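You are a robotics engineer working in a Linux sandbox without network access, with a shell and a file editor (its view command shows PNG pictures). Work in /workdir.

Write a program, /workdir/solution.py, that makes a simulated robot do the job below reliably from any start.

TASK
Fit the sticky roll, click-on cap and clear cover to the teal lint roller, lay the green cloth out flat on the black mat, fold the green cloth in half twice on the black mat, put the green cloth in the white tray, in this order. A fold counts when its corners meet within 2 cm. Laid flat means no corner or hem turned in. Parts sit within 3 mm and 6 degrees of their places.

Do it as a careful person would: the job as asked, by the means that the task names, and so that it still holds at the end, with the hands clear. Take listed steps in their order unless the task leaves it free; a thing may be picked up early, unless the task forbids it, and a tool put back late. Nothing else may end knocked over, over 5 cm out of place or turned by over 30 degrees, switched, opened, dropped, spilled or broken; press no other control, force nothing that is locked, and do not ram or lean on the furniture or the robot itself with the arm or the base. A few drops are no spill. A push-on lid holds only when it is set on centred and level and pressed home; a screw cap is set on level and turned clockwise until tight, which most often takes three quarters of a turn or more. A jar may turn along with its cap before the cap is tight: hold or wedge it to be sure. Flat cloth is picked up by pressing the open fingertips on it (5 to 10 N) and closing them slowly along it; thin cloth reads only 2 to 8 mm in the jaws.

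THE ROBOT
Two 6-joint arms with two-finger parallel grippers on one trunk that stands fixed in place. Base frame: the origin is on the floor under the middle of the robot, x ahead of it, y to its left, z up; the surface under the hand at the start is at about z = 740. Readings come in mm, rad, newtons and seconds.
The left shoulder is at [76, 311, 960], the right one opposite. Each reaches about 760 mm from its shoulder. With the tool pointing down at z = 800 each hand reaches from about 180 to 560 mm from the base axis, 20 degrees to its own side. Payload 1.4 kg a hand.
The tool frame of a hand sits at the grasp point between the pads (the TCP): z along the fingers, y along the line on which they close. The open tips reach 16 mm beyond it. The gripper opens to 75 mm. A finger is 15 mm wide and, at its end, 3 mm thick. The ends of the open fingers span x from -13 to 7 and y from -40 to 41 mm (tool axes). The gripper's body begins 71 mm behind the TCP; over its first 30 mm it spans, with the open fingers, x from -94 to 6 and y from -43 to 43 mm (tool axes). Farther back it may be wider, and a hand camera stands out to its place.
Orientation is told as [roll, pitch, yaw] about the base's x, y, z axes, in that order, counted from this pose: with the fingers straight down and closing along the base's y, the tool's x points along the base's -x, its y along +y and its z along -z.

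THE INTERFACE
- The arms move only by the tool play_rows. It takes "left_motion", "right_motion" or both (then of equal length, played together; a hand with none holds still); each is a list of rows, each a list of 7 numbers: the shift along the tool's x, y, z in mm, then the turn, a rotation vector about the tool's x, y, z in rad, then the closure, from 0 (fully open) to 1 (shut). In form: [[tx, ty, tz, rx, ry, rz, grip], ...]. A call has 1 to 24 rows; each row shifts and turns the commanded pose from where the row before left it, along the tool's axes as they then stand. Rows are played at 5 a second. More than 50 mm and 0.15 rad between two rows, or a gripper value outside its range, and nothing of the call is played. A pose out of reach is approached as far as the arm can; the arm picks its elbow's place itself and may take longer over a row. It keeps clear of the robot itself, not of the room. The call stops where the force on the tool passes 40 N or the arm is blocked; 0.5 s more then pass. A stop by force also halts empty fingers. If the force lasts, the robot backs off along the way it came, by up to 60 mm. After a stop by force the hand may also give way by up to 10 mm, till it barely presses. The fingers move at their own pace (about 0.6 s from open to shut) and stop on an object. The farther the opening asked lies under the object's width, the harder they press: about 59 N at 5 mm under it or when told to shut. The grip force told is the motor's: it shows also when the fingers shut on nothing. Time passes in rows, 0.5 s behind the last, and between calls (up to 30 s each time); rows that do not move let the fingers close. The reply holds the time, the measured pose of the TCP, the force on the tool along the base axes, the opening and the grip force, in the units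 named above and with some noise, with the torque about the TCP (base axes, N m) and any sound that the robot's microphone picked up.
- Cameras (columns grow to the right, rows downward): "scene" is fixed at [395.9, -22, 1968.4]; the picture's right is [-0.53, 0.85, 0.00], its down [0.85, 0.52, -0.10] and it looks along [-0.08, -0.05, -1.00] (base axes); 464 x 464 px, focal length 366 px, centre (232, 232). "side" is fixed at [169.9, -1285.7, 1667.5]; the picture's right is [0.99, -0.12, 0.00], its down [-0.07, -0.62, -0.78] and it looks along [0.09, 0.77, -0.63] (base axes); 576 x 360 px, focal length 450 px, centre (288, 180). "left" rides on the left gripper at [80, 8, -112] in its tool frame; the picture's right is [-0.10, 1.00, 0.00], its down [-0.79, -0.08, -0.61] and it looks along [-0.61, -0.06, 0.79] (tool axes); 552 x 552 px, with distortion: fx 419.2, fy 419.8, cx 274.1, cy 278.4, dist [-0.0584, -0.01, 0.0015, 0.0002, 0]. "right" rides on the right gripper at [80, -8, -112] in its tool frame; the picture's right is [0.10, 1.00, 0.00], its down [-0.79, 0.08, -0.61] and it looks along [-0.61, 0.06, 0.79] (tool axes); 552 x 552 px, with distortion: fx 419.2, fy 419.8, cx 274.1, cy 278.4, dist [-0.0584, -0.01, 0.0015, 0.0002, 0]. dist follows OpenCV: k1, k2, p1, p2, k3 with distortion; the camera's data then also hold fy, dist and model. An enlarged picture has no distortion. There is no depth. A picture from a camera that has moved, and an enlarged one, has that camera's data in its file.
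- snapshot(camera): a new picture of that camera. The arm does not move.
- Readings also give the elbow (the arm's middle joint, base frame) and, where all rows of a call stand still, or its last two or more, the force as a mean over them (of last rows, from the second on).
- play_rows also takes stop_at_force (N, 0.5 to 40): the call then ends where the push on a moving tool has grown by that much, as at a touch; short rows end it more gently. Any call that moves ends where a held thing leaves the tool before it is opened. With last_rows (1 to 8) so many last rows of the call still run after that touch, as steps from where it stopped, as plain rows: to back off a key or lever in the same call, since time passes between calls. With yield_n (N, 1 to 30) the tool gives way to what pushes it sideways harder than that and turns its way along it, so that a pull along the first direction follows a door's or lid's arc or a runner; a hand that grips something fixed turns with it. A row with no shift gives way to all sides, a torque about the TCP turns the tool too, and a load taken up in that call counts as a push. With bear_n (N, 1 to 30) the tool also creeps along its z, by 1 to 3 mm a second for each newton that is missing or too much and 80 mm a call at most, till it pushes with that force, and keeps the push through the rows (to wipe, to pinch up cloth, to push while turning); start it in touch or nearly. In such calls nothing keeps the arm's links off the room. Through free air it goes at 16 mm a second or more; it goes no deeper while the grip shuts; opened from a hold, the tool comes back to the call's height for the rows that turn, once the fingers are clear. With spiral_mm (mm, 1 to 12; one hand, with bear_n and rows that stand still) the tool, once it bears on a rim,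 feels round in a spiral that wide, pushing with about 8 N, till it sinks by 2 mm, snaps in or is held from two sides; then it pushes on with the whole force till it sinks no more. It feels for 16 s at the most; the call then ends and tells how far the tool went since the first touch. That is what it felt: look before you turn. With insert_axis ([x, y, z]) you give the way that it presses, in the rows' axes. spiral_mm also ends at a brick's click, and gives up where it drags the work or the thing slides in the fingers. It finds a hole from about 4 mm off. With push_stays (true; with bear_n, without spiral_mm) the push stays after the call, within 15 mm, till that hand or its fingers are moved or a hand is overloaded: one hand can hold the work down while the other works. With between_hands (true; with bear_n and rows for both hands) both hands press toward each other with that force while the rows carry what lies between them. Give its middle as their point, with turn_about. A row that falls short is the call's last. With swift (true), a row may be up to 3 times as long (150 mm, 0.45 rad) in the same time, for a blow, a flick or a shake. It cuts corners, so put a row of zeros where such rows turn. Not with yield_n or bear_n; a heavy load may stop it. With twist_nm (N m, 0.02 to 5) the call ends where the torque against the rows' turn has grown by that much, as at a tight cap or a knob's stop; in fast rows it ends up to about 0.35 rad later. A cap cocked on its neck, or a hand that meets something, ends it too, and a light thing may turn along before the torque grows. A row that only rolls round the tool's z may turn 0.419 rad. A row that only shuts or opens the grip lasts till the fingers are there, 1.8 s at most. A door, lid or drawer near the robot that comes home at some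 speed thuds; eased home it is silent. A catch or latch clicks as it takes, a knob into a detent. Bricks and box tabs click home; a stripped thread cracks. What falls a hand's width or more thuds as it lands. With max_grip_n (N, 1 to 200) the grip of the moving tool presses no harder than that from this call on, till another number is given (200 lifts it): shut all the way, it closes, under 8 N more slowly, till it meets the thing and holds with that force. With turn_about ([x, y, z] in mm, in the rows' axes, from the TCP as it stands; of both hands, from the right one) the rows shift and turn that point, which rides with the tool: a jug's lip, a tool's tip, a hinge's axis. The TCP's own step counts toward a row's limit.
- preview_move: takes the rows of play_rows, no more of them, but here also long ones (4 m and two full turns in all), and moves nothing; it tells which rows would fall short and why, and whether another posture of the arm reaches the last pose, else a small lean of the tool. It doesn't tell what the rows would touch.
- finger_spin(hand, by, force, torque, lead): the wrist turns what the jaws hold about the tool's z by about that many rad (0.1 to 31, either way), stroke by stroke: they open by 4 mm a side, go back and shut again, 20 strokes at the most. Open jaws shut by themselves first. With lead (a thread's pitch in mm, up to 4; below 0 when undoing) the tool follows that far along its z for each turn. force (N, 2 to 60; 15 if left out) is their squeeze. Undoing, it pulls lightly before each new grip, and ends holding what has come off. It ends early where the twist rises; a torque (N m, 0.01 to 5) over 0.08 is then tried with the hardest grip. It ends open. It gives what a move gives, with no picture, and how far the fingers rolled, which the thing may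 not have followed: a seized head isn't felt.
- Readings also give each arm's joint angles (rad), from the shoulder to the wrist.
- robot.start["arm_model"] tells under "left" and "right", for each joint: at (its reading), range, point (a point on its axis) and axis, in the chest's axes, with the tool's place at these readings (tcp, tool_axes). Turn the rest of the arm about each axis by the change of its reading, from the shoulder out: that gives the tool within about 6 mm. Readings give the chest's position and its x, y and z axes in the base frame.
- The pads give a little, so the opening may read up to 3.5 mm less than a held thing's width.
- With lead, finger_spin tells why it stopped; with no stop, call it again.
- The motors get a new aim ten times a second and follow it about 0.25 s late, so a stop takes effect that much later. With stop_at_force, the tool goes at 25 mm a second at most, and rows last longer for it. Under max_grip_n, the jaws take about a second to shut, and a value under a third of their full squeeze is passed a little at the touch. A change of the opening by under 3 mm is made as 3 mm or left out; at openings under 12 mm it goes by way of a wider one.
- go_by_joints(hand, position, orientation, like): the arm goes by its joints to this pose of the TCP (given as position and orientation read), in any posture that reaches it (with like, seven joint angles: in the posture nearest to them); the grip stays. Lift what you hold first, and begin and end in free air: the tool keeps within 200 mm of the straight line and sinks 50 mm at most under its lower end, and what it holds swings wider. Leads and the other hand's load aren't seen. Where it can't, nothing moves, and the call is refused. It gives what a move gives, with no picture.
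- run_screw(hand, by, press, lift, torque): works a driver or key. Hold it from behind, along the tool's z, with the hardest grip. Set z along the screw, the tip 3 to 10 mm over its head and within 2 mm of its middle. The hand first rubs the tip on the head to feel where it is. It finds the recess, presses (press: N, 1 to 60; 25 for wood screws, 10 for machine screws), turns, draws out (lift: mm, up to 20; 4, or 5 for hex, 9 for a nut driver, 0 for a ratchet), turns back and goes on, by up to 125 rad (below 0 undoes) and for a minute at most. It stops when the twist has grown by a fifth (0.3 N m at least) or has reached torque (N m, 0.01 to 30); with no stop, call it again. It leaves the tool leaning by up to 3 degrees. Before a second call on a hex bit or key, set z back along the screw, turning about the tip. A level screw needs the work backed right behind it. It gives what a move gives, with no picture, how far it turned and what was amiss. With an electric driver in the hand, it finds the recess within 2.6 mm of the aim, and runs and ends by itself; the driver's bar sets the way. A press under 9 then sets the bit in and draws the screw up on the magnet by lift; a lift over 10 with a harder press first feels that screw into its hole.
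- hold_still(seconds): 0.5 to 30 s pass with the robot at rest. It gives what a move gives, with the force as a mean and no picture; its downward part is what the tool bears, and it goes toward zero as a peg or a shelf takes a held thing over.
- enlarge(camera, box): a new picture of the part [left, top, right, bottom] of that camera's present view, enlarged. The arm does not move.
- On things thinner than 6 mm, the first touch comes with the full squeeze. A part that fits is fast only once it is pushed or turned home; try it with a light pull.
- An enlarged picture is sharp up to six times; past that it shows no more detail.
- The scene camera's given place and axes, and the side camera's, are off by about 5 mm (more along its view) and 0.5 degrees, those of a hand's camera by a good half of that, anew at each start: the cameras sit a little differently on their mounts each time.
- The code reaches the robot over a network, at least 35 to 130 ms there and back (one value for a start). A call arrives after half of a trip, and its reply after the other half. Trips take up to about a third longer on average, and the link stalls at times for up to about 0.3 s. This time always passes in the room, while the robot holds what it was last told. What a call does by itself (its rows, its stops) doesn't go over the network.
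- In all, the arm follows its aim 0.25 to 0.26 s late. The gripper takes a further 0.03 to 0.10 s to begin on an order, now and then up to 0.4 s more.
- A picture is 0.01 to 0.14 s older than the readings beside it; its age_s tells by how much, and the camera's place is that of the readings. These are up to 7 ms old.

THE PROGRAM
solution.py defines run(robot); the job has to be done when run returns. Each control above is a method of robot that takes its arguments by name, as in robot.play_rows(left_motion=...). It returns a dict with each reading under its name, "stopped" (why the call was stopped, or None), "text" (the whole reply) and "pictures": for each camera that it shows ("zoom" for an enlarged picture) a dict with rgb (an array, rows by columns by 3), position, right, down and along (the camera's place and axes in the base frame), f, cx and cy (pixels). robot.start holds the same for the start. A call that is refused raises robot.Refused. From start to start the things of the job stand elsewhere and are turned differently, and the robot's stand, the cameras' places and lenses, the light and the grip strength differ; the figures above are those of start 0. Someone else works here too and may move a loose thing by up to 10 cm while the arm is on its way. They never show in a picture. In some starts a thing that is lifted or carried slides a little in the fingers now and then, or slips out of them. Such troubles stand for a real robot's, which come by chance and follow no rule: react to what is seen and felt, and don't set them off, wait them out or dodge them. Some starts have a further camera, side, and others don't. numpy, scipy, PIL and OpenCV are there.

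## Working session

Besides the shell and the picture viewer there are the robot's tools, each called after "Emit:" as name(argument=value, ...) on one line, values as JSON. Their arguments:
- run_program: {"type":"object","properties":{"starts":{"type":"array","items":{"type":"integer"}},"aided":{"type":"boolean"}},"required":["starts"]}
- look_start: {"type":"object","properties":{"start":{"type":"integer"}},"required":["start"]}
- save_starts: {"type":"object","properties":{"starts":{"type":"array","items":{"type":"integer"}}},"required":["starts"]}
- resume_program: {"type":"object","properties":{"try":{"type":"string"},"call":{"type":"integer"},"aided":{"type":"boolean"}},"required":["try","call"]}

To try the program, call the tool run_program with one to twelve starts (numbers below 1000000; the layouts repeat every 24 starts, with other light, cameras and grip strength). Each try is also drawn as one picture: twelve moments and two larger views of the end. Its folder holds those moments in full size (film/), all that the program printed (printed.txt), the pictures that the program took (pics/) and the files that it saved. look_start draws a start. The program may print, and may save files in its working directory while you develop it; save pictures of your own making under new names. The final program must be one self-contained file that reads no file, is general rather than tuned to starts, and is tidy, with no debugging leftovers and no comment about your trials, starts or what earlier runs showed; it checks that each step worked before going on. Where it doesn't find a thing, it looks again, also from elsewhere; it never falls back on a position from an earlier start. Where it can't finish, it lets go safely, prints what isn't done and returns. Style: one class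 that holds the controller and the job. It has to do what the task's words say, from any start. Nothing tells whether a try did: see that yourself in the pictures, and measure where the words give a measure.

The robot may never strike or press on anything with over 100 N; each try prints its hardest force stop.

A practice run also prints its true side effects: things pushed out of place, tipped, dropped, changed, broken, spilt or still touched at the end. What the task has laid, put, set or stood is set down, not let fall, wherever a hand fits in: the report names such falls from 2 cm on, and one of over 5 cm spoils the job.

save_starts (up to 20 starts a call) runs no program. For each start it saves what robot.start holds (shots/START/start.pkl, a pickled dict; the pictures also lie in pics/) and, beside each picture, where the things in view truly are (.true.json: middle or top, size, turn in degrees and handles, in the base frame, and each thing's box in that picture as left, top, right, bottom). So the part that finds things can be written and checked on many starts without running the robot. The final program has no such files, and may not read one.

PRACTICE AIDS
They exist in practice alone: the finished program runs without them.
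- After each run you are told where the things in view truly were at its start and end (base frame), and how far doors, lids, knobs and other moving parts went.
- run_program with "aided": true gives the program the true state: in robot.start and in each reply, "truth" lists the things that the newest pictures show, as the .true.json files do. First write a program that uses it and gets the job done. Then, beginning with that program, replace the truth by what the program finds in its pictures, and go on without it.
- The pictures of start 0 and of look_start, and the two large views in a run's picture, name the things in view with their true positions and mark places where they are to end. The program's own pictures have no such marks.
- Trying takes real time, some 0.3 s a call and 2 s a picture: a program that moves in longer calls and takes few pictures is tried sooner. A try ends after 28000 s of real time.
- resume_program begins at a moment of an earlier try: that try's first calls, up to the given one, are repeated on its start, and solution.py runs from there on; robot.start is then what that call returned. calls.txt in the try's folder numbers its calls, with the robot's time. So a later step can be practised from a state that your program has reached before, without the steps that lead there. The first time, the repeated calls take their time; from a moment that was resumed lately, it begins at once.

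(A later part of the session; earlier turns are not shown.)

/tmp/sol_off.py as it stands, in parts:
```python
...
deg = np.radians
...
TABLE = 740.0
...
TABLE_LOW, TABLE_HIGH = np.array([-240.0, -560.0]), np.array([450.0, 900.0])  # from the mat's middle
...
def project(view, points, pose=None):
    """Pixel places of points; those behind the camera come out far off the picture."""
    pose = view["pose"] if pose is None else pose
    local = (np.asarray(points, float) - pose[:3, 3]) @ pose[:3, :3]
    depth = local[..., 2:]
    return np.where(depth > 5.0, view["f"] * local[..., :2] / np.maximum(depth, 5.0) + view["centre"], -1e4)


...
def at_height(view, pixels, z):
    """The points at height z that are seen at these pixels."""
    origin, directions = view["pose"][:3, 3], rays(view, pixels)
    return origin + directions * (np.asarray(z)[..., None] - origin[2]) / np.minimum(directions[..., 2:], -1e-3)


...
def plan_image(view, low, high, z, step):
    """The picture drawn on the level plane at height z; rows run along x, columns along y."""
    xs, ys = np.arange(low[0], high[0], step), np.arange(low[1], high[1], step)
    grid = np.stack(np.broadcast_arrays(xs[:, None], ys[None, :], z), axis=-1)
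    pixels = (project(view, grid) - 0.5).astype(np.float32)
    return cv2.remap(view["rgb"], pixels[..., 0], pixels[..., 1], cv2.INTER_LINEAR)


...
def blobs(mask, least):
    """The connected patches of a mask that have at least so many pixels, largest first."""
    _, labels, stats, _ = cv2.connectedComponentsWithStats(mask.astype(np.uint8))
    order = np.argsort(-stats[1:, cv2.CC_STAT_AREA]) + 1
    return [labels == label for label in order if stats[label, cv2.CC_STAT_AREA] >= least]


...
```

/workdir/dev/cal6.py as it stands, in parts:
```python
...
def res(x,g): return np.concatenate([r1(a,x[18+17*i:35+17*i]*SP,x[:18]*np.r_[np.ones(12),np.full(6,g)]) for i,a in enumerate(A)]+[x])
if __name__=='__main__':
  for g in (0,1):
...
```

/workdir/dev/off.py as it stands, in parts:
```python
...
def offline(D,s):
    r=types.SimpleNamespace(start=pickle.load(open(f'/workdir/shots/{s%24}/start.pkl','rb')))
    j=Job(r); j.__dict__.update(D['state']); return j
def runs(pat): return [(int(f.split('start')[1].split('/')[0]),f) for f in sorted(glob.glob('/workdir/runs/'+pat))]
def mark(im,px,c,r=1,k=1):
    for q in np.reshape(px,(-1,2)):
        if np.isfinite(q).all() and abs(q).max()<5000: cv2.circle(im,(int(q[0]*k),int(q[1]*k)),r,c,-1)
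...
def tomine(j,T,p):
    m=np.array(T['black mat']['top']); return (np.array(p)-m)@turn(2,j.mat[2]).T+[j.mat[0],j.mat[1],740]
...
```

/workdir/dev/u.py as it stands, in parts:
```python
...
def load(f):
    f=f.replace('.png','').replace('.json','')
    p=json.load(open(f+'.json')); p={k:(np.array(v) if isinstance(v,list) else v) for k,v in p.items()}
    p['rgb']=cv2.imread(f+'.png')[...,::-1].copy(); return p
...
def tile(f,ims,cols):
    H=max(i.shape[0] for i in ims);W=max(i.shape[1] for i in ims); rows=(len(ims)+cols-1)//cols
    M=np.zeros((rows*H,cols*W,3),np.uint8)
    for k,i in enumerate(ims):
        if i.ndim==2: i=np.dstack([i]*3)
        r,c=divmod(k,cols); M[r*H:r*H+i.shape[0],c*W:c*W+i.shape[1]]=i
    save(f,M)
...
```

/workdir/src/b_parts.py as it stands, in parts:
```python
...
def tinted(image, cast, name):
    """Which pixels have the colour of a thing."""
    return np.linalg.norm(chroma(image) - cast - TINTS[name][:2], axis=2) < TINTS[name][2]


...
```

```bash
cd /workdir && cat build.sh dev/dbg.py dev/tr_asm.py dev/clkit.py dev/exp_cl2.py dev/off.py dev/sv.py
```

```text
#!/bin/bash
# usage: build.sh [experiment file [checkpoint]]
cd /workdir
if [ -n "$1" ]; then cat src/[a-y]_*.py dev/dbg.py "$1" > solution.py
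 if [ -n "$2" ]; then python3 -c "
import sys,base64,zlib,pickle
b=open('$2','rb').read(); print('RESUME=',base64.b64encode(zlib.compress(b))); print('resume at call',pickle.loads(b)['n'],file=sys.stderr)" >> solution.py; else echo "RESUME=None" >> solution.py; fi
else cat src/[a-z]_*.py > solution.py; fi
python3 -m py_compile solution.py && date


# ---- development only
import pickle, time, traceback
np.set_printoptions(precision=1, suppress=True, linewidth=200)
class Spy:
    def __init__(s, robot): s.r=robot; s.start=robot.start; s.Refused=robot.Refused; s.n=0; s.truth=robot.start.get('truth'); s.T={t['name']:t for t in s.truth or []}
    def __getattr__(s, name):
        def call(**k):
            s.n+=1
            try: r=getattr(s.r,name)(**k)
            except s.Refused as e: log(f'  #{s.n} {name} REFUSED',e); raise
            for t in r.get('truth') or []: s.T[t['name']]=t
            odd=[l for l in r['text'].split('\n') if not l.startswith(('stops so far','left_','right_','chest','time','taken','left joints allow','right joints allow')) and 'f, cx and cy' not in l]
            if odd: log(f'  #{s.n} {name} t={r.get("time")}:',' | '.join(odd)[:330])
            return r
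        return call
def dump(name,x): pickle.dump(x,open(name+'.pkl','wb'))
def slim(v): return {k:x for k,x in v.items()}
def state(j): return {k:v for k,v in j.__dict__.items() if k not in ('robot','reading','lens')}
def true_obstacles(j):
    T=j.robot.T; o={}
    for n,r,top in [('teal lint roller',34,925),('sticky roll',24,840),('clear cover',28,860),('click-on cap',21,753),('green cloth',120,810)]:
        if n in T: o[n]=[(*T[n]['centre'][:2],r,top)]
    return o
def checkpoint(j,tag,**extra):
    lens={k:dict(v,rgb=v['rgb'].shape) for k,v in j.lens.items()}
    dump('ck_'+tag,dict(state=state(j),lens=lens,n=j.robot.n,T=j.robot.T,extra=extra,reading={k:v for k,v in j.reading.items() if k!='pictures'})); log('checkpoint',tag,'at call',j.robot.n)
def restore(robot):
    import base64,zlib
    C=pickle.loads(zlib.decompress(base64.b64decode(RESUME))); j=Job.__new__(Job); j.__dict__.update(C['state']); j.robot=Spy(robot); j.robot.n=C['n']; j.robot.T={**C['T'],**j.robot.T}; j.reading=C['reading']
    j.lens={k:dict(v,rgb=np.zeros(v['rgb'],np.uint8)) for k,v in C['lens'].items()}; j.extra=C['extra']; return j
def begin(robot):
    if RESUME: return restore(robot)
    j=Job(Spy(robot)); j.prepare(); checkpoint(j,'cal'); return j
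def mine(j,p):
    m=np.array(j.robot.T['black mat']['top']); return (np.array(p)-m)@turn(2,j.mat[2]).T+[j.mat[0],j.mat[1],740]
NAMES={'roller':'teal lint roller','roll':'sticky roll','cap':'click-on cap','cover':'clear cover','cloth':'green cloth'}
VIEWS=[]; LOG=open('log.txt','w')
def log(*a): print(*a,file=LOG,flush=True)
def trace(name,post=None):
    f=getattr(Job,name)
    def g(self,*a,**k):
        self.stack=getattr(self,'stack',[])+[name]
        try: r=f(self,*a,**k)
        finally: self.stack=self.stack[:-1]
        if post: post(self,r,*a,**k)
        return r
    setattr(Job,name,g)
def keep(j,v,*a):
    if 'calibrate' in j.stack: return
    v['tag']=f"{j.robot.n} {'/'.join(j.stack[-2:])}"; VIEWS.append(dict(v,truth=dict(j.robot.T),held=j.held,hold=j.hold,fitted=list(j.fitted),places=dict(j.places),width=j.width('left')))
def say(j,*a): log(f"#{j.robot.n} t={j.reading['time']:.0f}",*a)
trace('look',keep); trace('calibrate')
def guarded(f):
    def run(robot):
        j=None
        try: j=begin(robot); f(j)
        except Exception: traceback.print_exc(limit=-3); log(traceback.format_exc())
        if j: dump('data',dict(state=state(j),v=VIEWS))
    return run
def terr(j,n,p):
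    t=j.robot.T.get(NAMES[n]); return '' if t is None else np.array(p[:2])-mine(j,t['centre'])[:2]
def holdinfo(H): return f"hold u,y,v {H[:3,3]} tilt {np.degrees(np.arctan2(H[0,2],-H[2,2])):.1f} roll {np.degrees(H[2,1]):.1f}"
trace('measure',lambda j,r,v,n,*a,**k: say(j,'measure',v['camera'],n,r[0],round(r[1],2),terr(j,n,r[0])) if v['camera']!='scene' or r[1]<.6 else 0)
trace('survey',lambda j,r: say(j,'survey missing',r,{k:p.round() for k,p in j.places.items()}))
trace('take',lambda j,r,n,*a: say(j,'took',n,j.width('left'),holdinfo(j.hold)))
trace('inspect_held',lambda j,r,*a: say(j,'inspect',np.array(r)*100,holdinfo(j.hold)))
trace('step',lambda j,r,*a: log('     ',j.held_pose()[:3,3]-j.places['roller'],j.force('left')) if 'lower_on' in j.stack else 0)
trace('push_down',lambda j,r,h,f: say(j,' push',f[-1],j.held_pose()[:3,3]-j.places['roller'],j.force('left'),j.width('left')) if j.held else 0)
trace('lower_on',lambda j,r,*a: say(j,'lower_on',r)); trace('sight'); trace('set_down',lambda j,r,*a: say(j,'set down'))
trace('height_on_roller',lambda j,r,n: say(j,'height',n,r,j.robot.T.get(NAMES[n]),j.robot.T.get(NAMES['roller'],{}).get('centre')))
trace('withdraw',lambda j,r: say(j,'withdraw'))
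trace('fit',lambda j,r,n: checkpoint(j,n))
TIPP=np.array([1.5,0,16])
def tip_pose(p,yaw,tilt):
    P=tool_pose(p,yaw,tilt); return shifted(P,-P[...,:3,:3]@TIPP)
def tip(j,h): return transform(j.pose(h),[TIPP])[0]
def radial(h,p): b=np.array(p[:2])-arm_base(h)[:2]; return np.arctan2(b[1],b[0])
def best_joints(j,h,p,yaw=None,want=10):
    """reach the point with yaw as near as possible"""
    r=radial(h,p); yaw=r if yaw is None else yaw
    Y,Tl,Ro=[a.ravel() for a in np.meshgrid(np.linspace(0,1,6),deg(np.arange(0,86,2.5)),[0])]
    # lean radially, spin about the tool axis
    R=turn(2,r)@turn(1,-Tl)@turn(2,(yaw-r)*(1-Y))@TOOL_DOWN; P=make_pose(np.array(p)-R@TIPP,R); q=j.joints_for(h,P); room=j.joint_room(q)
    cost=np.abs(Tl-deg(want))+Y*2+20*np.maximum(0.1-room,0); return q[cost.argmin()]
def sweep(j,paths,yaws={},speed=150,n=8,**k):
    Q={}
    for h,pts in paths.items():
        pts=np.vstack([transform(j.goal_pose(h),[TIPP]),pts]); dense=np.vstack([np.linspace(a,b,n+1)[1:] for a,b in zip(pts,pts[1:])])
        y=yaws.get(h); Y=[None]*len(dense) if y is None else np.linspace(y[0],y[1],len(dense))
        q=np.array([best_joints(j,h,p,yy) for p,yy in zip(dense,Y)])
        if j.joint_room(q).min()<0: print('sweep out of reach',h,dense[j.joint_room(q).argmin()],j.joint_room(q).min())
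        Q[h]=np.clip(q,JOINT_LOW,JOINT_HIGH)
    return j.follow(Q,speed,**k)
def pinch(j,h,xy,yaw,w=40,F=7,z=742):
    r=radial(h,xy)
    for t in range(10,50,5):
        P=tip_pose([xy[0],xy[1],z],yaw,deg(t))
        if j.joint_room(j.joints_for(h,P))>0.08: break
    else: print('pinch unreachable',h,xy)
    j.set_grip(h,w,max_grip_n=200); j.travel(h,shifted(P,[0,0,70]),margin=15,ignore=('green cloth',)); j.glide(h,P,speed=60)
    j.play({h:j.motor_aims(h,np.array([j.goal[h]]*3),push=np.outer([.4,.8,1],[0,0,-F]))})
    j.set_grip(h,0,rows=10); print('closed',h,t,j.width(h),tip(j,h),j.force(h))
    j.glide(h,shifted(P,[0,0,15]),speed=60)
def release(j,hands,w=25):
    for h in hands: j.set_grip(h,w)
    for h in hands: j.glide(h,shifted(j.goal_pose(h),[0,0,70]))
    j.park(*hands)
def shooter(j,D):
    T=j.robot.T
    def shot(tag,cam='scene',pts=None):
        if cam=='side':
            r=j.robot.enlarge(camera='side',box=[180,20,460,300]); D['v'].append(dict(camera='scene',rgb=r['pictures']['zoom']['rgb'],tag=tag)); return
        if cam=='scene' and pts is None: pts=mat_outline(j.mat)[0]
        v=j.look(cam,pts); v['tag']=tag; v['truth']=dict(T); D['v'].append(v); dump('data',D); print(tag,np.array(T['green cloth']['own_corners']).astype(int).tolist(),T['green cloth']['lies_open'])
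        return v
    return shot
def corners(j): return mine(j,j.robot.T['green cloth']['own_corners'])
TIPP=np.array([1.5,0,16])
def tip_pose(p,yaw,tilt):
    P=tool_pose(p,yaw,tilt); return shifted(P,-P[...,:3,:3]@TIPP)
def tip(j,h): return transform(j.pose(h),[TIPP])[0]
def radial(h,p): b=np.array(p[:2])-arm_base(h)[:2]; return np.arctan2(b[1],b[0])
def best_joints(j,h,p,yaw=None,want=10):
    """reach the point with yaw as near as possible"""
    r=radial(h,p); yaw=r if yaw is None else yaw
    Y,Tl,Ro=[a.ravel() for a in np.meshgrid(np.linspace(0,1,6),deg(np.arange(0,86,2.5)),[0])]
    # lean radially, spin about the tool axis
    R=turn(2,r)@turn(1,-Tl)@turn(2,(yaw-r)*(1-Y))@TOOL_DOWN; P=make_pose(np.array(p)-R@TIPP,R); q=j.joints_for(h,P); room=j.joint_room(q)
    cost=np.abs(Tl-deg(want))+Y*2+20*np.maximum(0.1-room,0); return q[cost.argmin()]
def sweep(j,paths,yaws={},speed=150,n=8,**k):
    Q={}
    for h,pts in paths.items():
        pts=np.vstack([transform(j.goal_pose(h),[TIPP]),pts]); dense=np.vstack([np.linspace(a,b,n+1)[1:] for a,b in zip(pts,pts[1:])])
        y=yaws.get(h); Y=[None]*len(dense) if y is None else np.linspace(y[0],y[1],len(dense))
        q=np.array([best_joints(j,h,p,yy) for p,yy in zip(dense,Y)])
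        if j.joint_room(q).min()<0: print('sweep out of reach',h,dense[j.joint_room(q).argmin()],j.joint_room(q).min())
        Q[h]=np.clip(q,JOINT_LOW,JOINT_HIGH)
    return j.follow(Q,speed,**k)
def pinch(j,h,xy,yaw,w=40,F=7,z=742):
    r=radial(h,xy)
    for t in range(10,50,5):
        P=tip_pose([xy[0],xy[1],z],yaw,deg(t))
        if j.joint_room(j.joints_for(h,P))>0.08: break
    else: print('pinch unreachable',h,xy)
    j.set_grip(h,w,max_grip_n=200); j.travel(h,shifted(P,[0,0,70]),margin=15,ignore=('green cloth',)); j.glide(h,P,speed=60)
    j.play({h:j.motor_aims(h,np.array([j.goal[h]]*3),push=np.outer([.4,.8,1],[0,0,-F]))})
    j.set_grip(h,0,rows=10); print('closed',h,t,j.width(h),tip(j,h),j.force(h))
    j.glide(h,shifted(P,[0,0,15]),speed=60)
def release(j,hands,w=25):
    for h in hands: j.set_grip(h,w)
    for h in hands: j.glide(h,shifted(j.goal_pose(h),[0,0,70]))
    j.park(*hands)
def shooter(j,D):
    T=j.robot.T
    def shot(tag,cam='scene',pts=None):
        if cam=='side':
            r=j.robot.enlarge(camera='side',box=[180,20,460,300]); D['v'].append(dict(camera='scene',rgb=r['pictures']['zoom']['rgb'],tag=tag)); return
        if cam=='scene' and pts is None: pts=mat_outline(j.mat)[0]
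        v=j.look(cam,pts); v['tag']=tag; v['truth']=dict(T); D['v'].append(v); dump('data',D); print(tag,np.array(T['green cloth']['own_corners']).astype(int).tolist(),T['green cloth']['lies_open'])
        return v
    return shot
def corners(j): return mine(j,j.robot.T['green cloth']['own_corners'])
def run(robot):
    j=begin(robot); h='left'; D=dict(state=state(j),v=[]); T=j.robot.T; shot=shooter(j,D); del j.obstacles['green cloth']
    C=corners(j); mid=mine(j,T['green cloth']['centre']); k=np.linalg.norm(C-mid,axis=1).argmax(); p=C[k]+unit(mid-C[k])*25
    pinch(j,h,p,0); x,y=j.mat[:2]
    for rep in range(3):
        p=tip(j,h)
        sweep(j,{h:[[330,p[1],900],[320,p[1],1140],[330,y+20,1140]]},speed=200); shot('hang','side')
        sweep(j,{h:[[335,y+50,1060],[350,y+300,760],[350,y+230,750]][:2]},speed=150)
        sweep(j,{h:[[350,y+300,746]]}); release(j,[h]); shot('laid'); checkpoint(j,'laid%d'%rep)
        C=corners(j); mid=C.mean(0); p=C[k]+unit(mid-C[k])*25
        if rep<2: pinch(j,h,p,deg([-60,20][rep]))
    # two hands
    nb=[i for i in ((k+1)%4,(k+3)%4)]; b=max(nb,key=lambda i:-C[i][0])
    pinch(j,'left',C[k]+unit(mid-C[k])*22,radial('left',C[k])); pinch(j,'right',C[b]+unit(mid-C[b])*22,radial('right',C[b]))
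    s=125
    sweep(j,{'left':[[330,y+s+60,900],[350,y+s+60,1080],[470,y+s+60,1050]],'right':[[330,y-s+60,900],[350,y-s+60,1080],[470,y-s+60,1050]]},speed=200); shot('two','side'); shot('two'); print(j.force('left'),j.force('right'))
    sweep(j,{'left':[[460,y+s+60,1000],[290,y+s+60,770],[275,y+s+60,746]],'right':[[460,y-s+60,1000],[290,y-s+60,770],[275,y-s+60,746]]},speed=150); shot('down','side')
    release(j,HANDS); shot('spread'); checkpoint(j,'spread')
import sys,glob,pickle,types,time
from u import tile,save
src=''.join(open(f).read() for f in sorted(glob.glob('/workdir/src/[a-y]_*.py')))
open('/tmp/sol_off.py','w').write(src); exec(compile(src,'/tmp/sol_off.py','exec'))
np.set_printoptions(precision=2,suppress=True,linewidth=200)
def offline(D,s):
    r=types.SimpleNamespace(start=pickle.load(open(f'/workdir/shots/{s%24}/start.pkl','rb')))
    j=Job(r); j.__dict__.update(D['state']); return j
def runs(pat): return [(int(f.split('start')[1].split('/')[0]),f) for f in sorted(glob.glob('/workdir/runs/'+pat))]
def mark(im,px,c,r=1,k=1):
    for q in np.reshape(px,(-1,2)):
        if np.isfinite(q).all() and abs(q).max()<5000: cv2.circle(im,(int(q[0]*k),int(q[1]*k)),r,c,-1)
NAMES={'roller':'teal lint roller','roll':'sticky roll','cap':'click-on cap','cover':'clear cover'}
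def tomine(j,T,p):
    m=np.array(T['black mat']['top']); return (np.array(p)-m)@turn(2,j.mat[2]).T+[j.mat[0],j.mat[1],740]
def overlay(v,items,k=1,gain=1.4):
    im=cv2.resize(np.clip(v['rgb']*gain,0,255).astype(np.uint8),None,fx=k,fy=k)
    for g,p,*b in items: mark(im,project(v,transform(p,seen_outline(v,g,p,*b)[0])),(255,0,0),1,k)
    return im if v['camera']=='scene' else im[::-1,::-1].copy()
from off import *
# usage: sv.py run cols size tag-substrings...
D=pickle.load(open(f'runs/{sys.argv[1]}/data.pkl','rb')); k=int(sys.argv[3]); ims=[]
for v in D['v']:
    if len(sys.argv)>4 and not any(re==v['tag'] or (re.endswith('*') and v['tag'].startswith(re[:-1])) for re in sys.argv[4:]): continue
    im=v['rgb'] if v['camera']=='scene' else v['rgb'][::-1,::-1]
    im=cv2.resize(np.clip(im*1.3,0,255).astype(np.uint8),(k,k),interpolation=cv2.INTER_AREA); cv2.putText(im,v['tag'],(4,14),0,.45,(255,255,0)); ims.append(im)
tile('dev/t.png',ims,int(sys.argv[2]))
```

```bash
cd /workdir && cat runs/013_start0/printed.txt | head -40; ls runs/013_start0 runs/018_* runs/019_* | head -120; python3 dev/sv.py 013_start0 4 330
```

```text
closed left 10 3.4 [408.1 265.9 740.6] [-0.3 -0.1 10. ]
laid [[366, -71, 742], [309, -143, 742], [370, -129, 761], [342, 127, 756]] 0.39
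checkpoint laid0 at call 72
closed left 10 8.7 [327.5  97.3 741. ] [-0.1 -0.5 12.2]
laid [[409, -19, 742], [338, -228, 742], [376, -81, 742], [337, 131, 742]] 0.6
checkpoint laid1 at call 86
closed left 10 3.0 [338.3 103.3 740.3] [-0.2  0.1  9.8]
laid [[362, -42, 742], [356, -221, 742], [383, -62, 745], [341, 128, 743]] 0.58
checkpoint laid2 at call 101
closed left 10 3.4 [334.4 100.9 740.1] [-0.5 -0.1  8.6]
  #110 play_rows t=243.9: right hand out of reach, approached as far as the arm can: row 4 (row 4: the arm would meet the other arm; short by 10.0 mm and 0.0 rad)
  #111 go_by_joints REFUSED it found no way there; nothing moved
  #112 play_rows t=244.8: right hand out of reach, approached as far as the arm can: row 1 (row 1: the arm would meet the other arm; short by 8.0 mm and 0.017 rad)
  #113 go_by_joints REFUSED it found no way there; nothing moved
closed right 10 0.0 [349.  -64.3 781.4] [-0.2 -0.1  0.4]
  #115 play_rows t=249.4: right hand out of reach, approached as far as the arm can: row 1 (row 1: the arm would meet the other arm; short by 11.0 mm and 0.017 rad)
two [[468, 19, 813], [400, -148, 742], [518, -16, 762], [464, -12, 1038]] 0.23
[ 3.3 -2.8  1.8] [-3.1  0.3 -2.9]
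  #120 play_rows t=258.4: right hand out of reach, approached as far as the arm can: row 15 (row 15: the arm would meet the robot's body; short by 8.0 mm and 0.0 rad)
spread [[498, 41, 742], [400, -149, 742], [516, -12, 742], [254, -35, 760]] 0.37
checkpoint spread at call 130
runs/013_start0:
calls.txt
ck_laid0.pkl
ck_laid1.pkl
ck_laid2.pkl
ck_spread.pkl
data.pkl
film
film.png
pics
printed.txt
solution.py

runs/018_start0:
calls.txt
ck_cal.pkl
ck_cap.pkl
ck_cover.pkl
ck_roll.pkl
data.pkl
film
film.png
log.txt
pics
printed.txt
solution.py

runs/018_start1:
calls.txt
ck_cal.pkl
ck_cap.pkl
ck_cover.pkl
ck_roll.pkl
data.pkl
film
film.png
log.txt
pics
printed.txt
solution.py

runs/019_start10:
calls.txt
ck_cal.pkl
ck_cap.pkl
ck_cover.pkl
ck_roll.pkl
data.pkl
film
film.png
log.txt
pics
printed.txt
solution.py

runs/019_start2:
calls.txt
ck_cal.pkl
data.pkl
film
film.png
log.txt
pics
printed.txt
solution.py

runs/019_start4:
calls.txt
ck_cal.pkl
ck_cap.pkl
ck_cover.pkl
ck_roll.pkl
data.pkl
film
film.png
log.txt
pics
printed.txt
solution.py

runs/019_start5:
calls.txt
ck_cal.pkl
ck_cap.pkl
ck_cover.pkl
ck_roll.pkl
data.pkl
film
film.png
log.txt
pics
printed.txt
solution.py

runs/019_start7:
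calls.txt
ck_cal.pkl
ck_cap.pkl
ck_cover.pkl
ck_roll.pkl
data.pkl
film
film.png
log.txt
pics
printed.txt
solution.py

runs/019_start8:
calls.txt
ck_cal.pkl
ck_cap.pkl
ck_cover.pkl
ck_roll.pkl
data.pkl
film
film.png
log.txt
pics
printed.txt
```

View /workdir/dev/t.png

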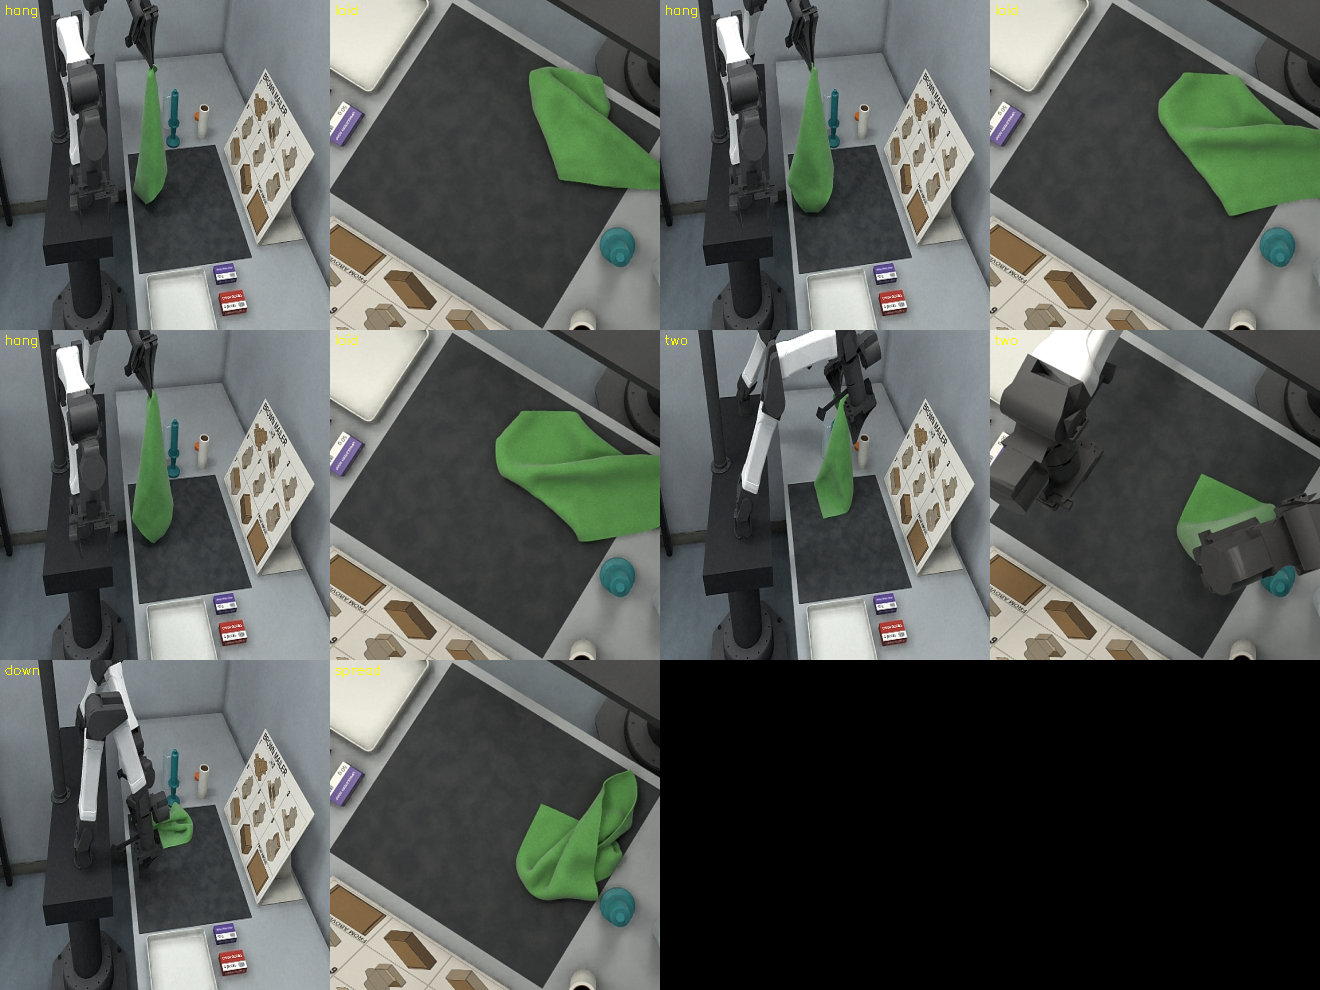

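```bash
cd /workdir && cat dev/u.py; python3 - <<'E'
import sys; sys.path.insert(0,'dev')
from off import *
for s,f in runs('014_*/data.pkl')[:2]:
    D=pickle.load(open(f,'rb')); print(s,[(v.get('tag'),v['camera']) for v in D['v']], D.keys())
import json
t=json.load(open('shots/0/pics/000_scene.true.json')) if __import__('os').path.exists('shots/0/pics/000_scene.true.json') else None
print(t if t is None else [x for x in (t if isinstance(t,list) else t.get('things',t)) if 'cloth' in str(x)])
D=pickle.load(open('runs/018_start0/data.pkl','rb')); print([(v['tag'],v['camera']) for v in D['v']]); print(D['v'][-1]['truth']['green cloth'],D['v'][-1]['truth']['white tray'])
E
tail -5 runs/018_start0/log.txt; grep checkpoint runs/01[89]*/log.txt | grep cover
```

```text
import json, numpy as np, cv2, glob
np.set_printoptions(precision=2,suppress=True,linewidth=170)
def load(f):
    f=f.replace('.png','').replace('.json','')
    p=json.load(open(f+'.json')); p={k:(np.array(v) if isinstance(v,list) else v) for k,v in p.items()}
    p['rgb']=cv2.imread(f+'.png')[...,::-1].copy(); return p
def proj(p,X):
    X=np.asarray(X,float)-p['position']
    z=X@p['along']; x=X@p['right']/z; y=X@p['down']/z
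    if 'dist' in p:
        k1,k2,p1,p2,k3=p['dist']; r2=x*x+y*y; d=1+k1*r2+k2*r2*r2
        x,y=x*d+2*p1*x*y+p2*(r2+2*x*x),y*d+p1*(r2+2*y*y)+2*p2*x*y
    return np.stack([p['cx']+p['f']*x,p['cy']+p.get('fy',p['f'])*y],-1)
def dots(im,uv,c=(255,0,0)):
    for u,v in uv:
        if 0<=u<im.shape[1] and 0<=v<im.shape[0]: im[int(v),int(u)]=c
def save(f,im): cv2.imwrite(f,np.ascontiguousarray(im[...,::-1]))
def tile(f,ims,cols):
    H=max(i.shape[0] for i in ims);W=max(i.shape[1] for i in ims); rows=(len(ims)+cols-1)//cols
    M=np.zeros((rows*H,cols*W,3),np.uint8)
    for k,i in enumerate(ims):
        if i.ndim==2: i=np.dstack([i]*3)
        r,c=divmod(k,cols); M[r*H:r*H+i.shape[0],c*W:c*W+i.shape[1]]=i
    save(f,M)
def truth(s):
    T={}
    for f in glob.glob(f'/workdir/shots/{s}/pics/*.true.json'):
        for t in json.load(open(f))['things']: T[t['name']]=t
    return T
def rect(c,sx,sy,z,n=300):
    t=np.linspace(-1,1,n); o=np.ones(n)
    P=np.vstack([np.c_[t,o],np.c_[t,-o],np.c_[o,t],np.c_[-o,t]])*[sx/2,sy/2]+c[:2]
    return np.c_[P,np.full(len(P),z)]
def circ(c,r,z,n=120):
    a=np.linspace(0,2*np.pi,n); return np.c_[c[0]+r*np.cos(a),c[1]+r*np.sin(a),np.full(n,z)]
#208 t=315  push 19.0 [-2.6 -0.3 68.2] [-3.5 -1.  21.8] 54.3
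#209 t=316  push 24.0 [-6.9 -0.7 62.4] [-1.4 -1.  25. ] 54.3
#210 t=317  push 0.0 [-1.   1.4 72. ] [-2.1 -0.6  4.6] 54.3
#214 t=322 height cover -0.977813248919233 {'name': 'clear cover', 'centre': [446.0, 490.0, 874.0], 'size': [55.0, 55.0, 120.0], 'yaw': -27.0, 'tilt': 0, 'foot_top_z': [814.0, 934.0]} [447.0, 491.0, 832.0]
checkpoint cover at call 214
runs/018_start0/log.txt:checkpoint cover at call 214
runs/018_start1/log.txt:checkpoint cover at call 158
runs/018_start1/log.txt:checkpoint cover at call 199
runs/019_start10/log.txt:checkpoint cover at call 200
runs/019_start4/log.txt:checkpoint cover at call 200
runs/019_start5/log.txt:checkpoint cover at call 178
runs/019_start7/log.txt:checkpoint cover at call 185
runs/019_start8/log.txt:checkpoint cover at call 161Traceback (most recent call last):
  File "<stdin>", line 4, in <module>
KeyError: 'v'
```

```bash
cd /workdir && python3 - <<'E'
import sys; sys.path.insert(0,'dev')
from off import *
for s,f in runs('014_*/data.pkl')[:1]:
    D=pickle.load(open(f,'rb')); print(s, D.keys(), {k:type(v) for k,v in D.items()})
D=pickle.load(open('runs/018_start0/data.pkl','rb')); print([(v['tag'],v['camera']) for v in D['v']]); print(D['v'][-1]['truth']['green cloth'],D['v'][-1]['truth']['white tray'])
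ims=[]
for s,f in runs('01[89]_*/data.pkl'):
    D=pickle.load(open(f,'rb')); j=offline(D,s); v=[v for v in D['v'] if v['camera']=='scene' and 'survey' in v['tag']]
    v=[x for x in v if x['f']>600][-1] if s!=2 else v[1]
    low=j.mat[:2]+[-260,150]; p=plan_image(v,low,low+[450,560],745,1.5); p=np.clip(p*1.3,0,255).astype(np.uint8)
    for c in tomine(j,v['truth'],v['truth']['green cloth']['own_corners']):
        q=(at_height(v,project(v,c),745)[:2]-low)/1.5; mark(p,q[::-1],(255,0,0) if c[2]<748 else (255,255,0),3)
    cv2.putText(p,str(s),(4,14),0,.5,(255,255,0)); ims.append(p[::-1,::-1].copy())
tile('dev/t.png',ims,4)
E
```

```text
26 dict_keys(['scene', 'zone', 'cloth', 'state', 'truth']) {'scene': <class 'dict'>, 'zone': <class 'dict'>, 'cloth': <class 'dict'>, 'state': <class 'dict'>, 'truth': <class 'dict'>}
[('5 ', 'scene'), ('6 survey', 'scene'), ('7 survey', 'scene'), ('60 survey', 'scene'), ('63 take', 'left'), ('71 set_down', 'left'), ('77 survey', 'scene'), ('78 survey', 'scene'), ('81 fit/take', 'left'), ('87 fit/sight', 'left'), ('113 fit/height_on_roller', 'left'), ('115 survey', 'scene'), ('116 survey', 'scene'), ('119 fit/take', 'left'), ('125 fit/sight', 'left'), ('139 fit/sight', 'left'), ('153 fit/sight', 'left'), ('172 fit/height_on_roller', 'left'), ('174 survey', 'scene'), ('175 survey', 'scene'), ('178 fit/take', 'left'), ('185 fit/sight', 'left'), ('214 fit/height_on_roller', 'left')]
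{'name': 'green cloth', 'centre': [329.0, 167.0, 762.0], 'corners': [[371.0, 83.0, 750.0], [427.0, 289.0, 746.0], [360.0, 291.0, 775.0], [275.0, 91.0, 776.0]], 'top_z': 803.0, 'own_corners': [[237.0, 199.0, 747.0], [329.0, 122.0, 741.0], [275.0, 91.0, 776.0], [427.0, 289.0, 746.0]], 'lies_open': 0.23} {'name': 'white tray', 'centre': [385.0, -585.0, 752.0], 'size': [215.0, 215.0, 25.0], 'yaw': -90.0, 'tilt': 0, 'foot_top_z': [740.0, 765.0]}
```

View /workdir/dev/t.png

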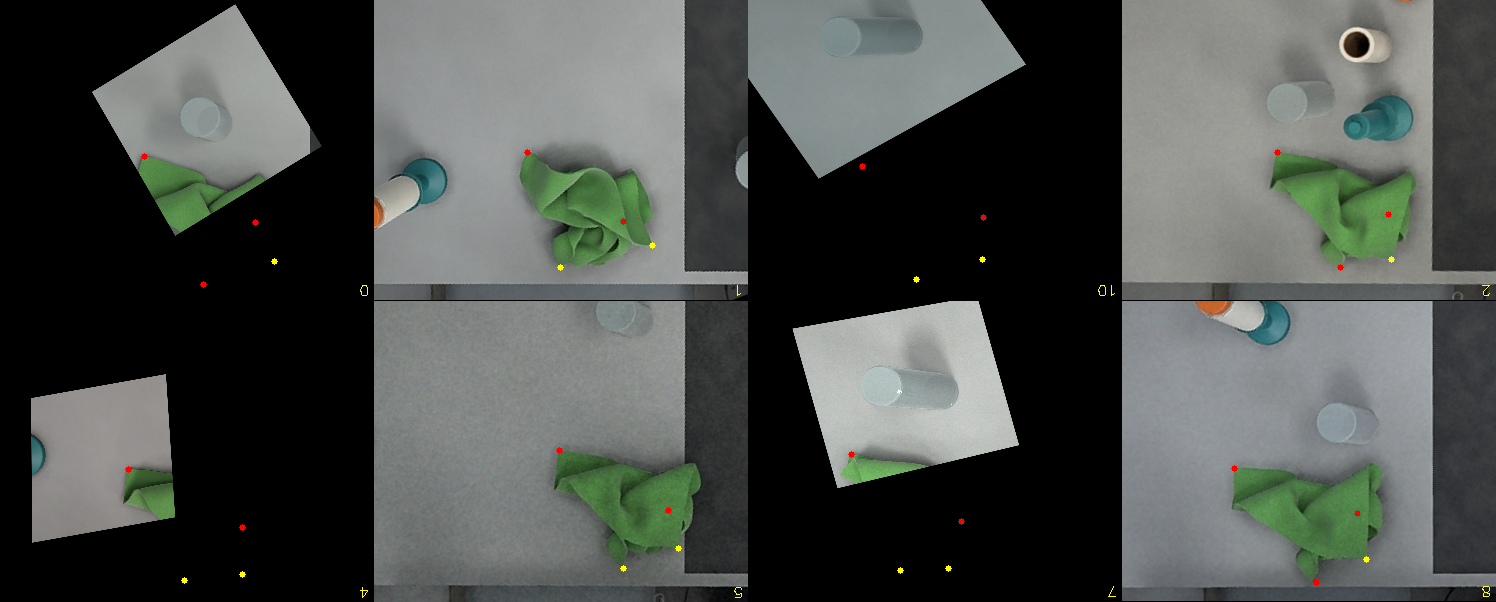

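```bash
cd /workdir && cat > src/b_shape.py <<'E'


# ---------------------------------------------------------------- the cloth's outline

def cloth_outline(view, low, high, step=1.5):
    """The outline of the cloth on the table, counterclockwise with a point each mm, or None."""
    plan = plan_image(view, low, high, TABLE + 2.0, step)
    core = tinted(plan, view["cast"], "cloth")
    if core.sum() * step ** 2 < 3000.0:
        return None
    balanced = cv2.GaussianBlur(plan.astype(np.float32), (0, 0), 0.7) / np.exp(np.insert(view["cast"], 1, 0.0))
    green = balanced[..., 1] - balanced[..., [0, 2]].max(axis=2)
    patch = blobs(ndimage.binary_dilation(core, iterations=3) & (green > 0.4 * np.median(green[core])), 1)[0]
    contour = cv2.findContours(patch.astype(np.uint8), cv2.RETR_EXTERNAL, cv2.CHAIN_APPROX_NONE)[0][0][:, 0, ::-1]
    points = ndimage.gaussian_filter1d(low + step * contour, 1.5, axis=0, mode="wrap")
    points = np.vstack([points, points[0]])[::1 if area(points) > 0 else -1]
    way = np.append(0.0, np.cumsum(np.linalg.norm(np.diff(points, axis=0), axis=1)))
    return np.column_stack([np.interp(np.arange(way[-1]), way, column) for column in points.T])


def cross(a, b):
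    return a[..., 0] * b[..., 1] - a[..., 1] * b[..., 0]


def area(outline):
    return cross(outline, np.roll(outline, -1, axis=0)).sum() / 2


def direction(vectors):
    return np.arctan2(vectors[..., 1], vectors[..., 0])


def wrapped(angles):
    return (angles + np.pi) % (2 * np.pi) - np.pi


def bends(outline, near, far):
    """By how much the outline turns left at each point, judged by the stretches before and after it."""
    before = np.roll(outline, near, axis=0) - np.roll(outline, far, axis=0)
    after = np.roll(outline, -far, axis=0) - np.roll(outline, -near, axis=0)
    return wrapped(direction(after) - direction(before))


def sharp_points(outline, least):
    """Indices of the points at which the outline turns left sharply, by at least so much."""
    bend = bends(outline, 0, 12)
    return np.flatnonzero((bend == ndimage.maximum_filter1d(bend, 25, mode="wrap")) & (bend > least))
E
cat > dev/cl_view.py <<'E'
from off import *
def plan_of(j,v,low=None,size=(520,760),step=1.5,T=None):
    low=j.mat[:2]+[-260,-300] if low is None else low
    p=np.clip(plan_image(v,low,low+size,742,step)*1.3,0,255).astype(np.uint8)
    px=lambda q:((np.asarray(q)[...,:2]-low)/step)[...,::-1]
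    return p,px
def draw(j,v,**k):
    p,px=plan_of(j,v,**k); o=cloth_outline(v,j.mat[:2]+TABLE_LOW,j.mat[:2]+TABLE_HIGH); txt=v['tag']
    if o is not None:
        mark(p,px(o[::6]),(255,255,255),0); idx=sharp_points(o,deg(25)); txt+=f' A={area(o)/1e3:.1f}'
        for i in idx: mark(p,px(o[i]),(0,255,255),2)
    if 'green cloth' in v.get('truth',{}):
        t=v['truth']['green cloth']; txt+=f" open {t['lies_open']}"
        for c in tomine(j,v['truth'],t['own_corners']): mark(p,px(c),(255,0,0) if c[2]<744 else (255,160,0),2)
    for q in v.get('marks',[]): mark(p,px(q),(255,0,255),3)
    p=p[::-1,::-1].copy(); H,W=p.shape[:2]
    if o is not None:
        for i in idx:
            u=px(o[i]); cv2.putText(p,f'{np.degrees(bends(o,4,16)[i]):.0f}/{np.degrees(bends(o,4,50)[i]):.0f}',(int(W-u[0])+3,int(H-u[1])-3),0,.35,(0,255,255))
    cv2.putText(p,txt,(4,14),0,.45,(255,255,0)); return p
if __name__=='__main__':
    ims=[]
    for s,f in runs(sys.argv[1]+'/data.pkl'):
        D=pickle.load(open(f,'rb')); j=offline(D,s)
        for v in D['v']:
            if len(sys.argv)>3 and not any(a in v['tag'] for a in sys.argv[3:]): continue
            if v['camera']=='scene' and 'pose' in v: v.setdefault('cast',np.zeros(2)); ims.append(draw(j,v))
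            else: im=v['rgb'] if 'pose' not in v else v['rgb'][::-1,::-1]; im=cv2.resize(np.clip(im*1.3,0,255).astype(np.uint8),(347,347),interpolation=cv2.INTER_AREA); cv2.putText(im,v['tag'],(4,14),0,.45,(255,255,0)); ims.append(im)
    tile('dev/t.png',ims,int(sys.argv[2]))
E
python3 dev/cl_view.py 013_start0 2 laid spread
```

```text
(no output)
```

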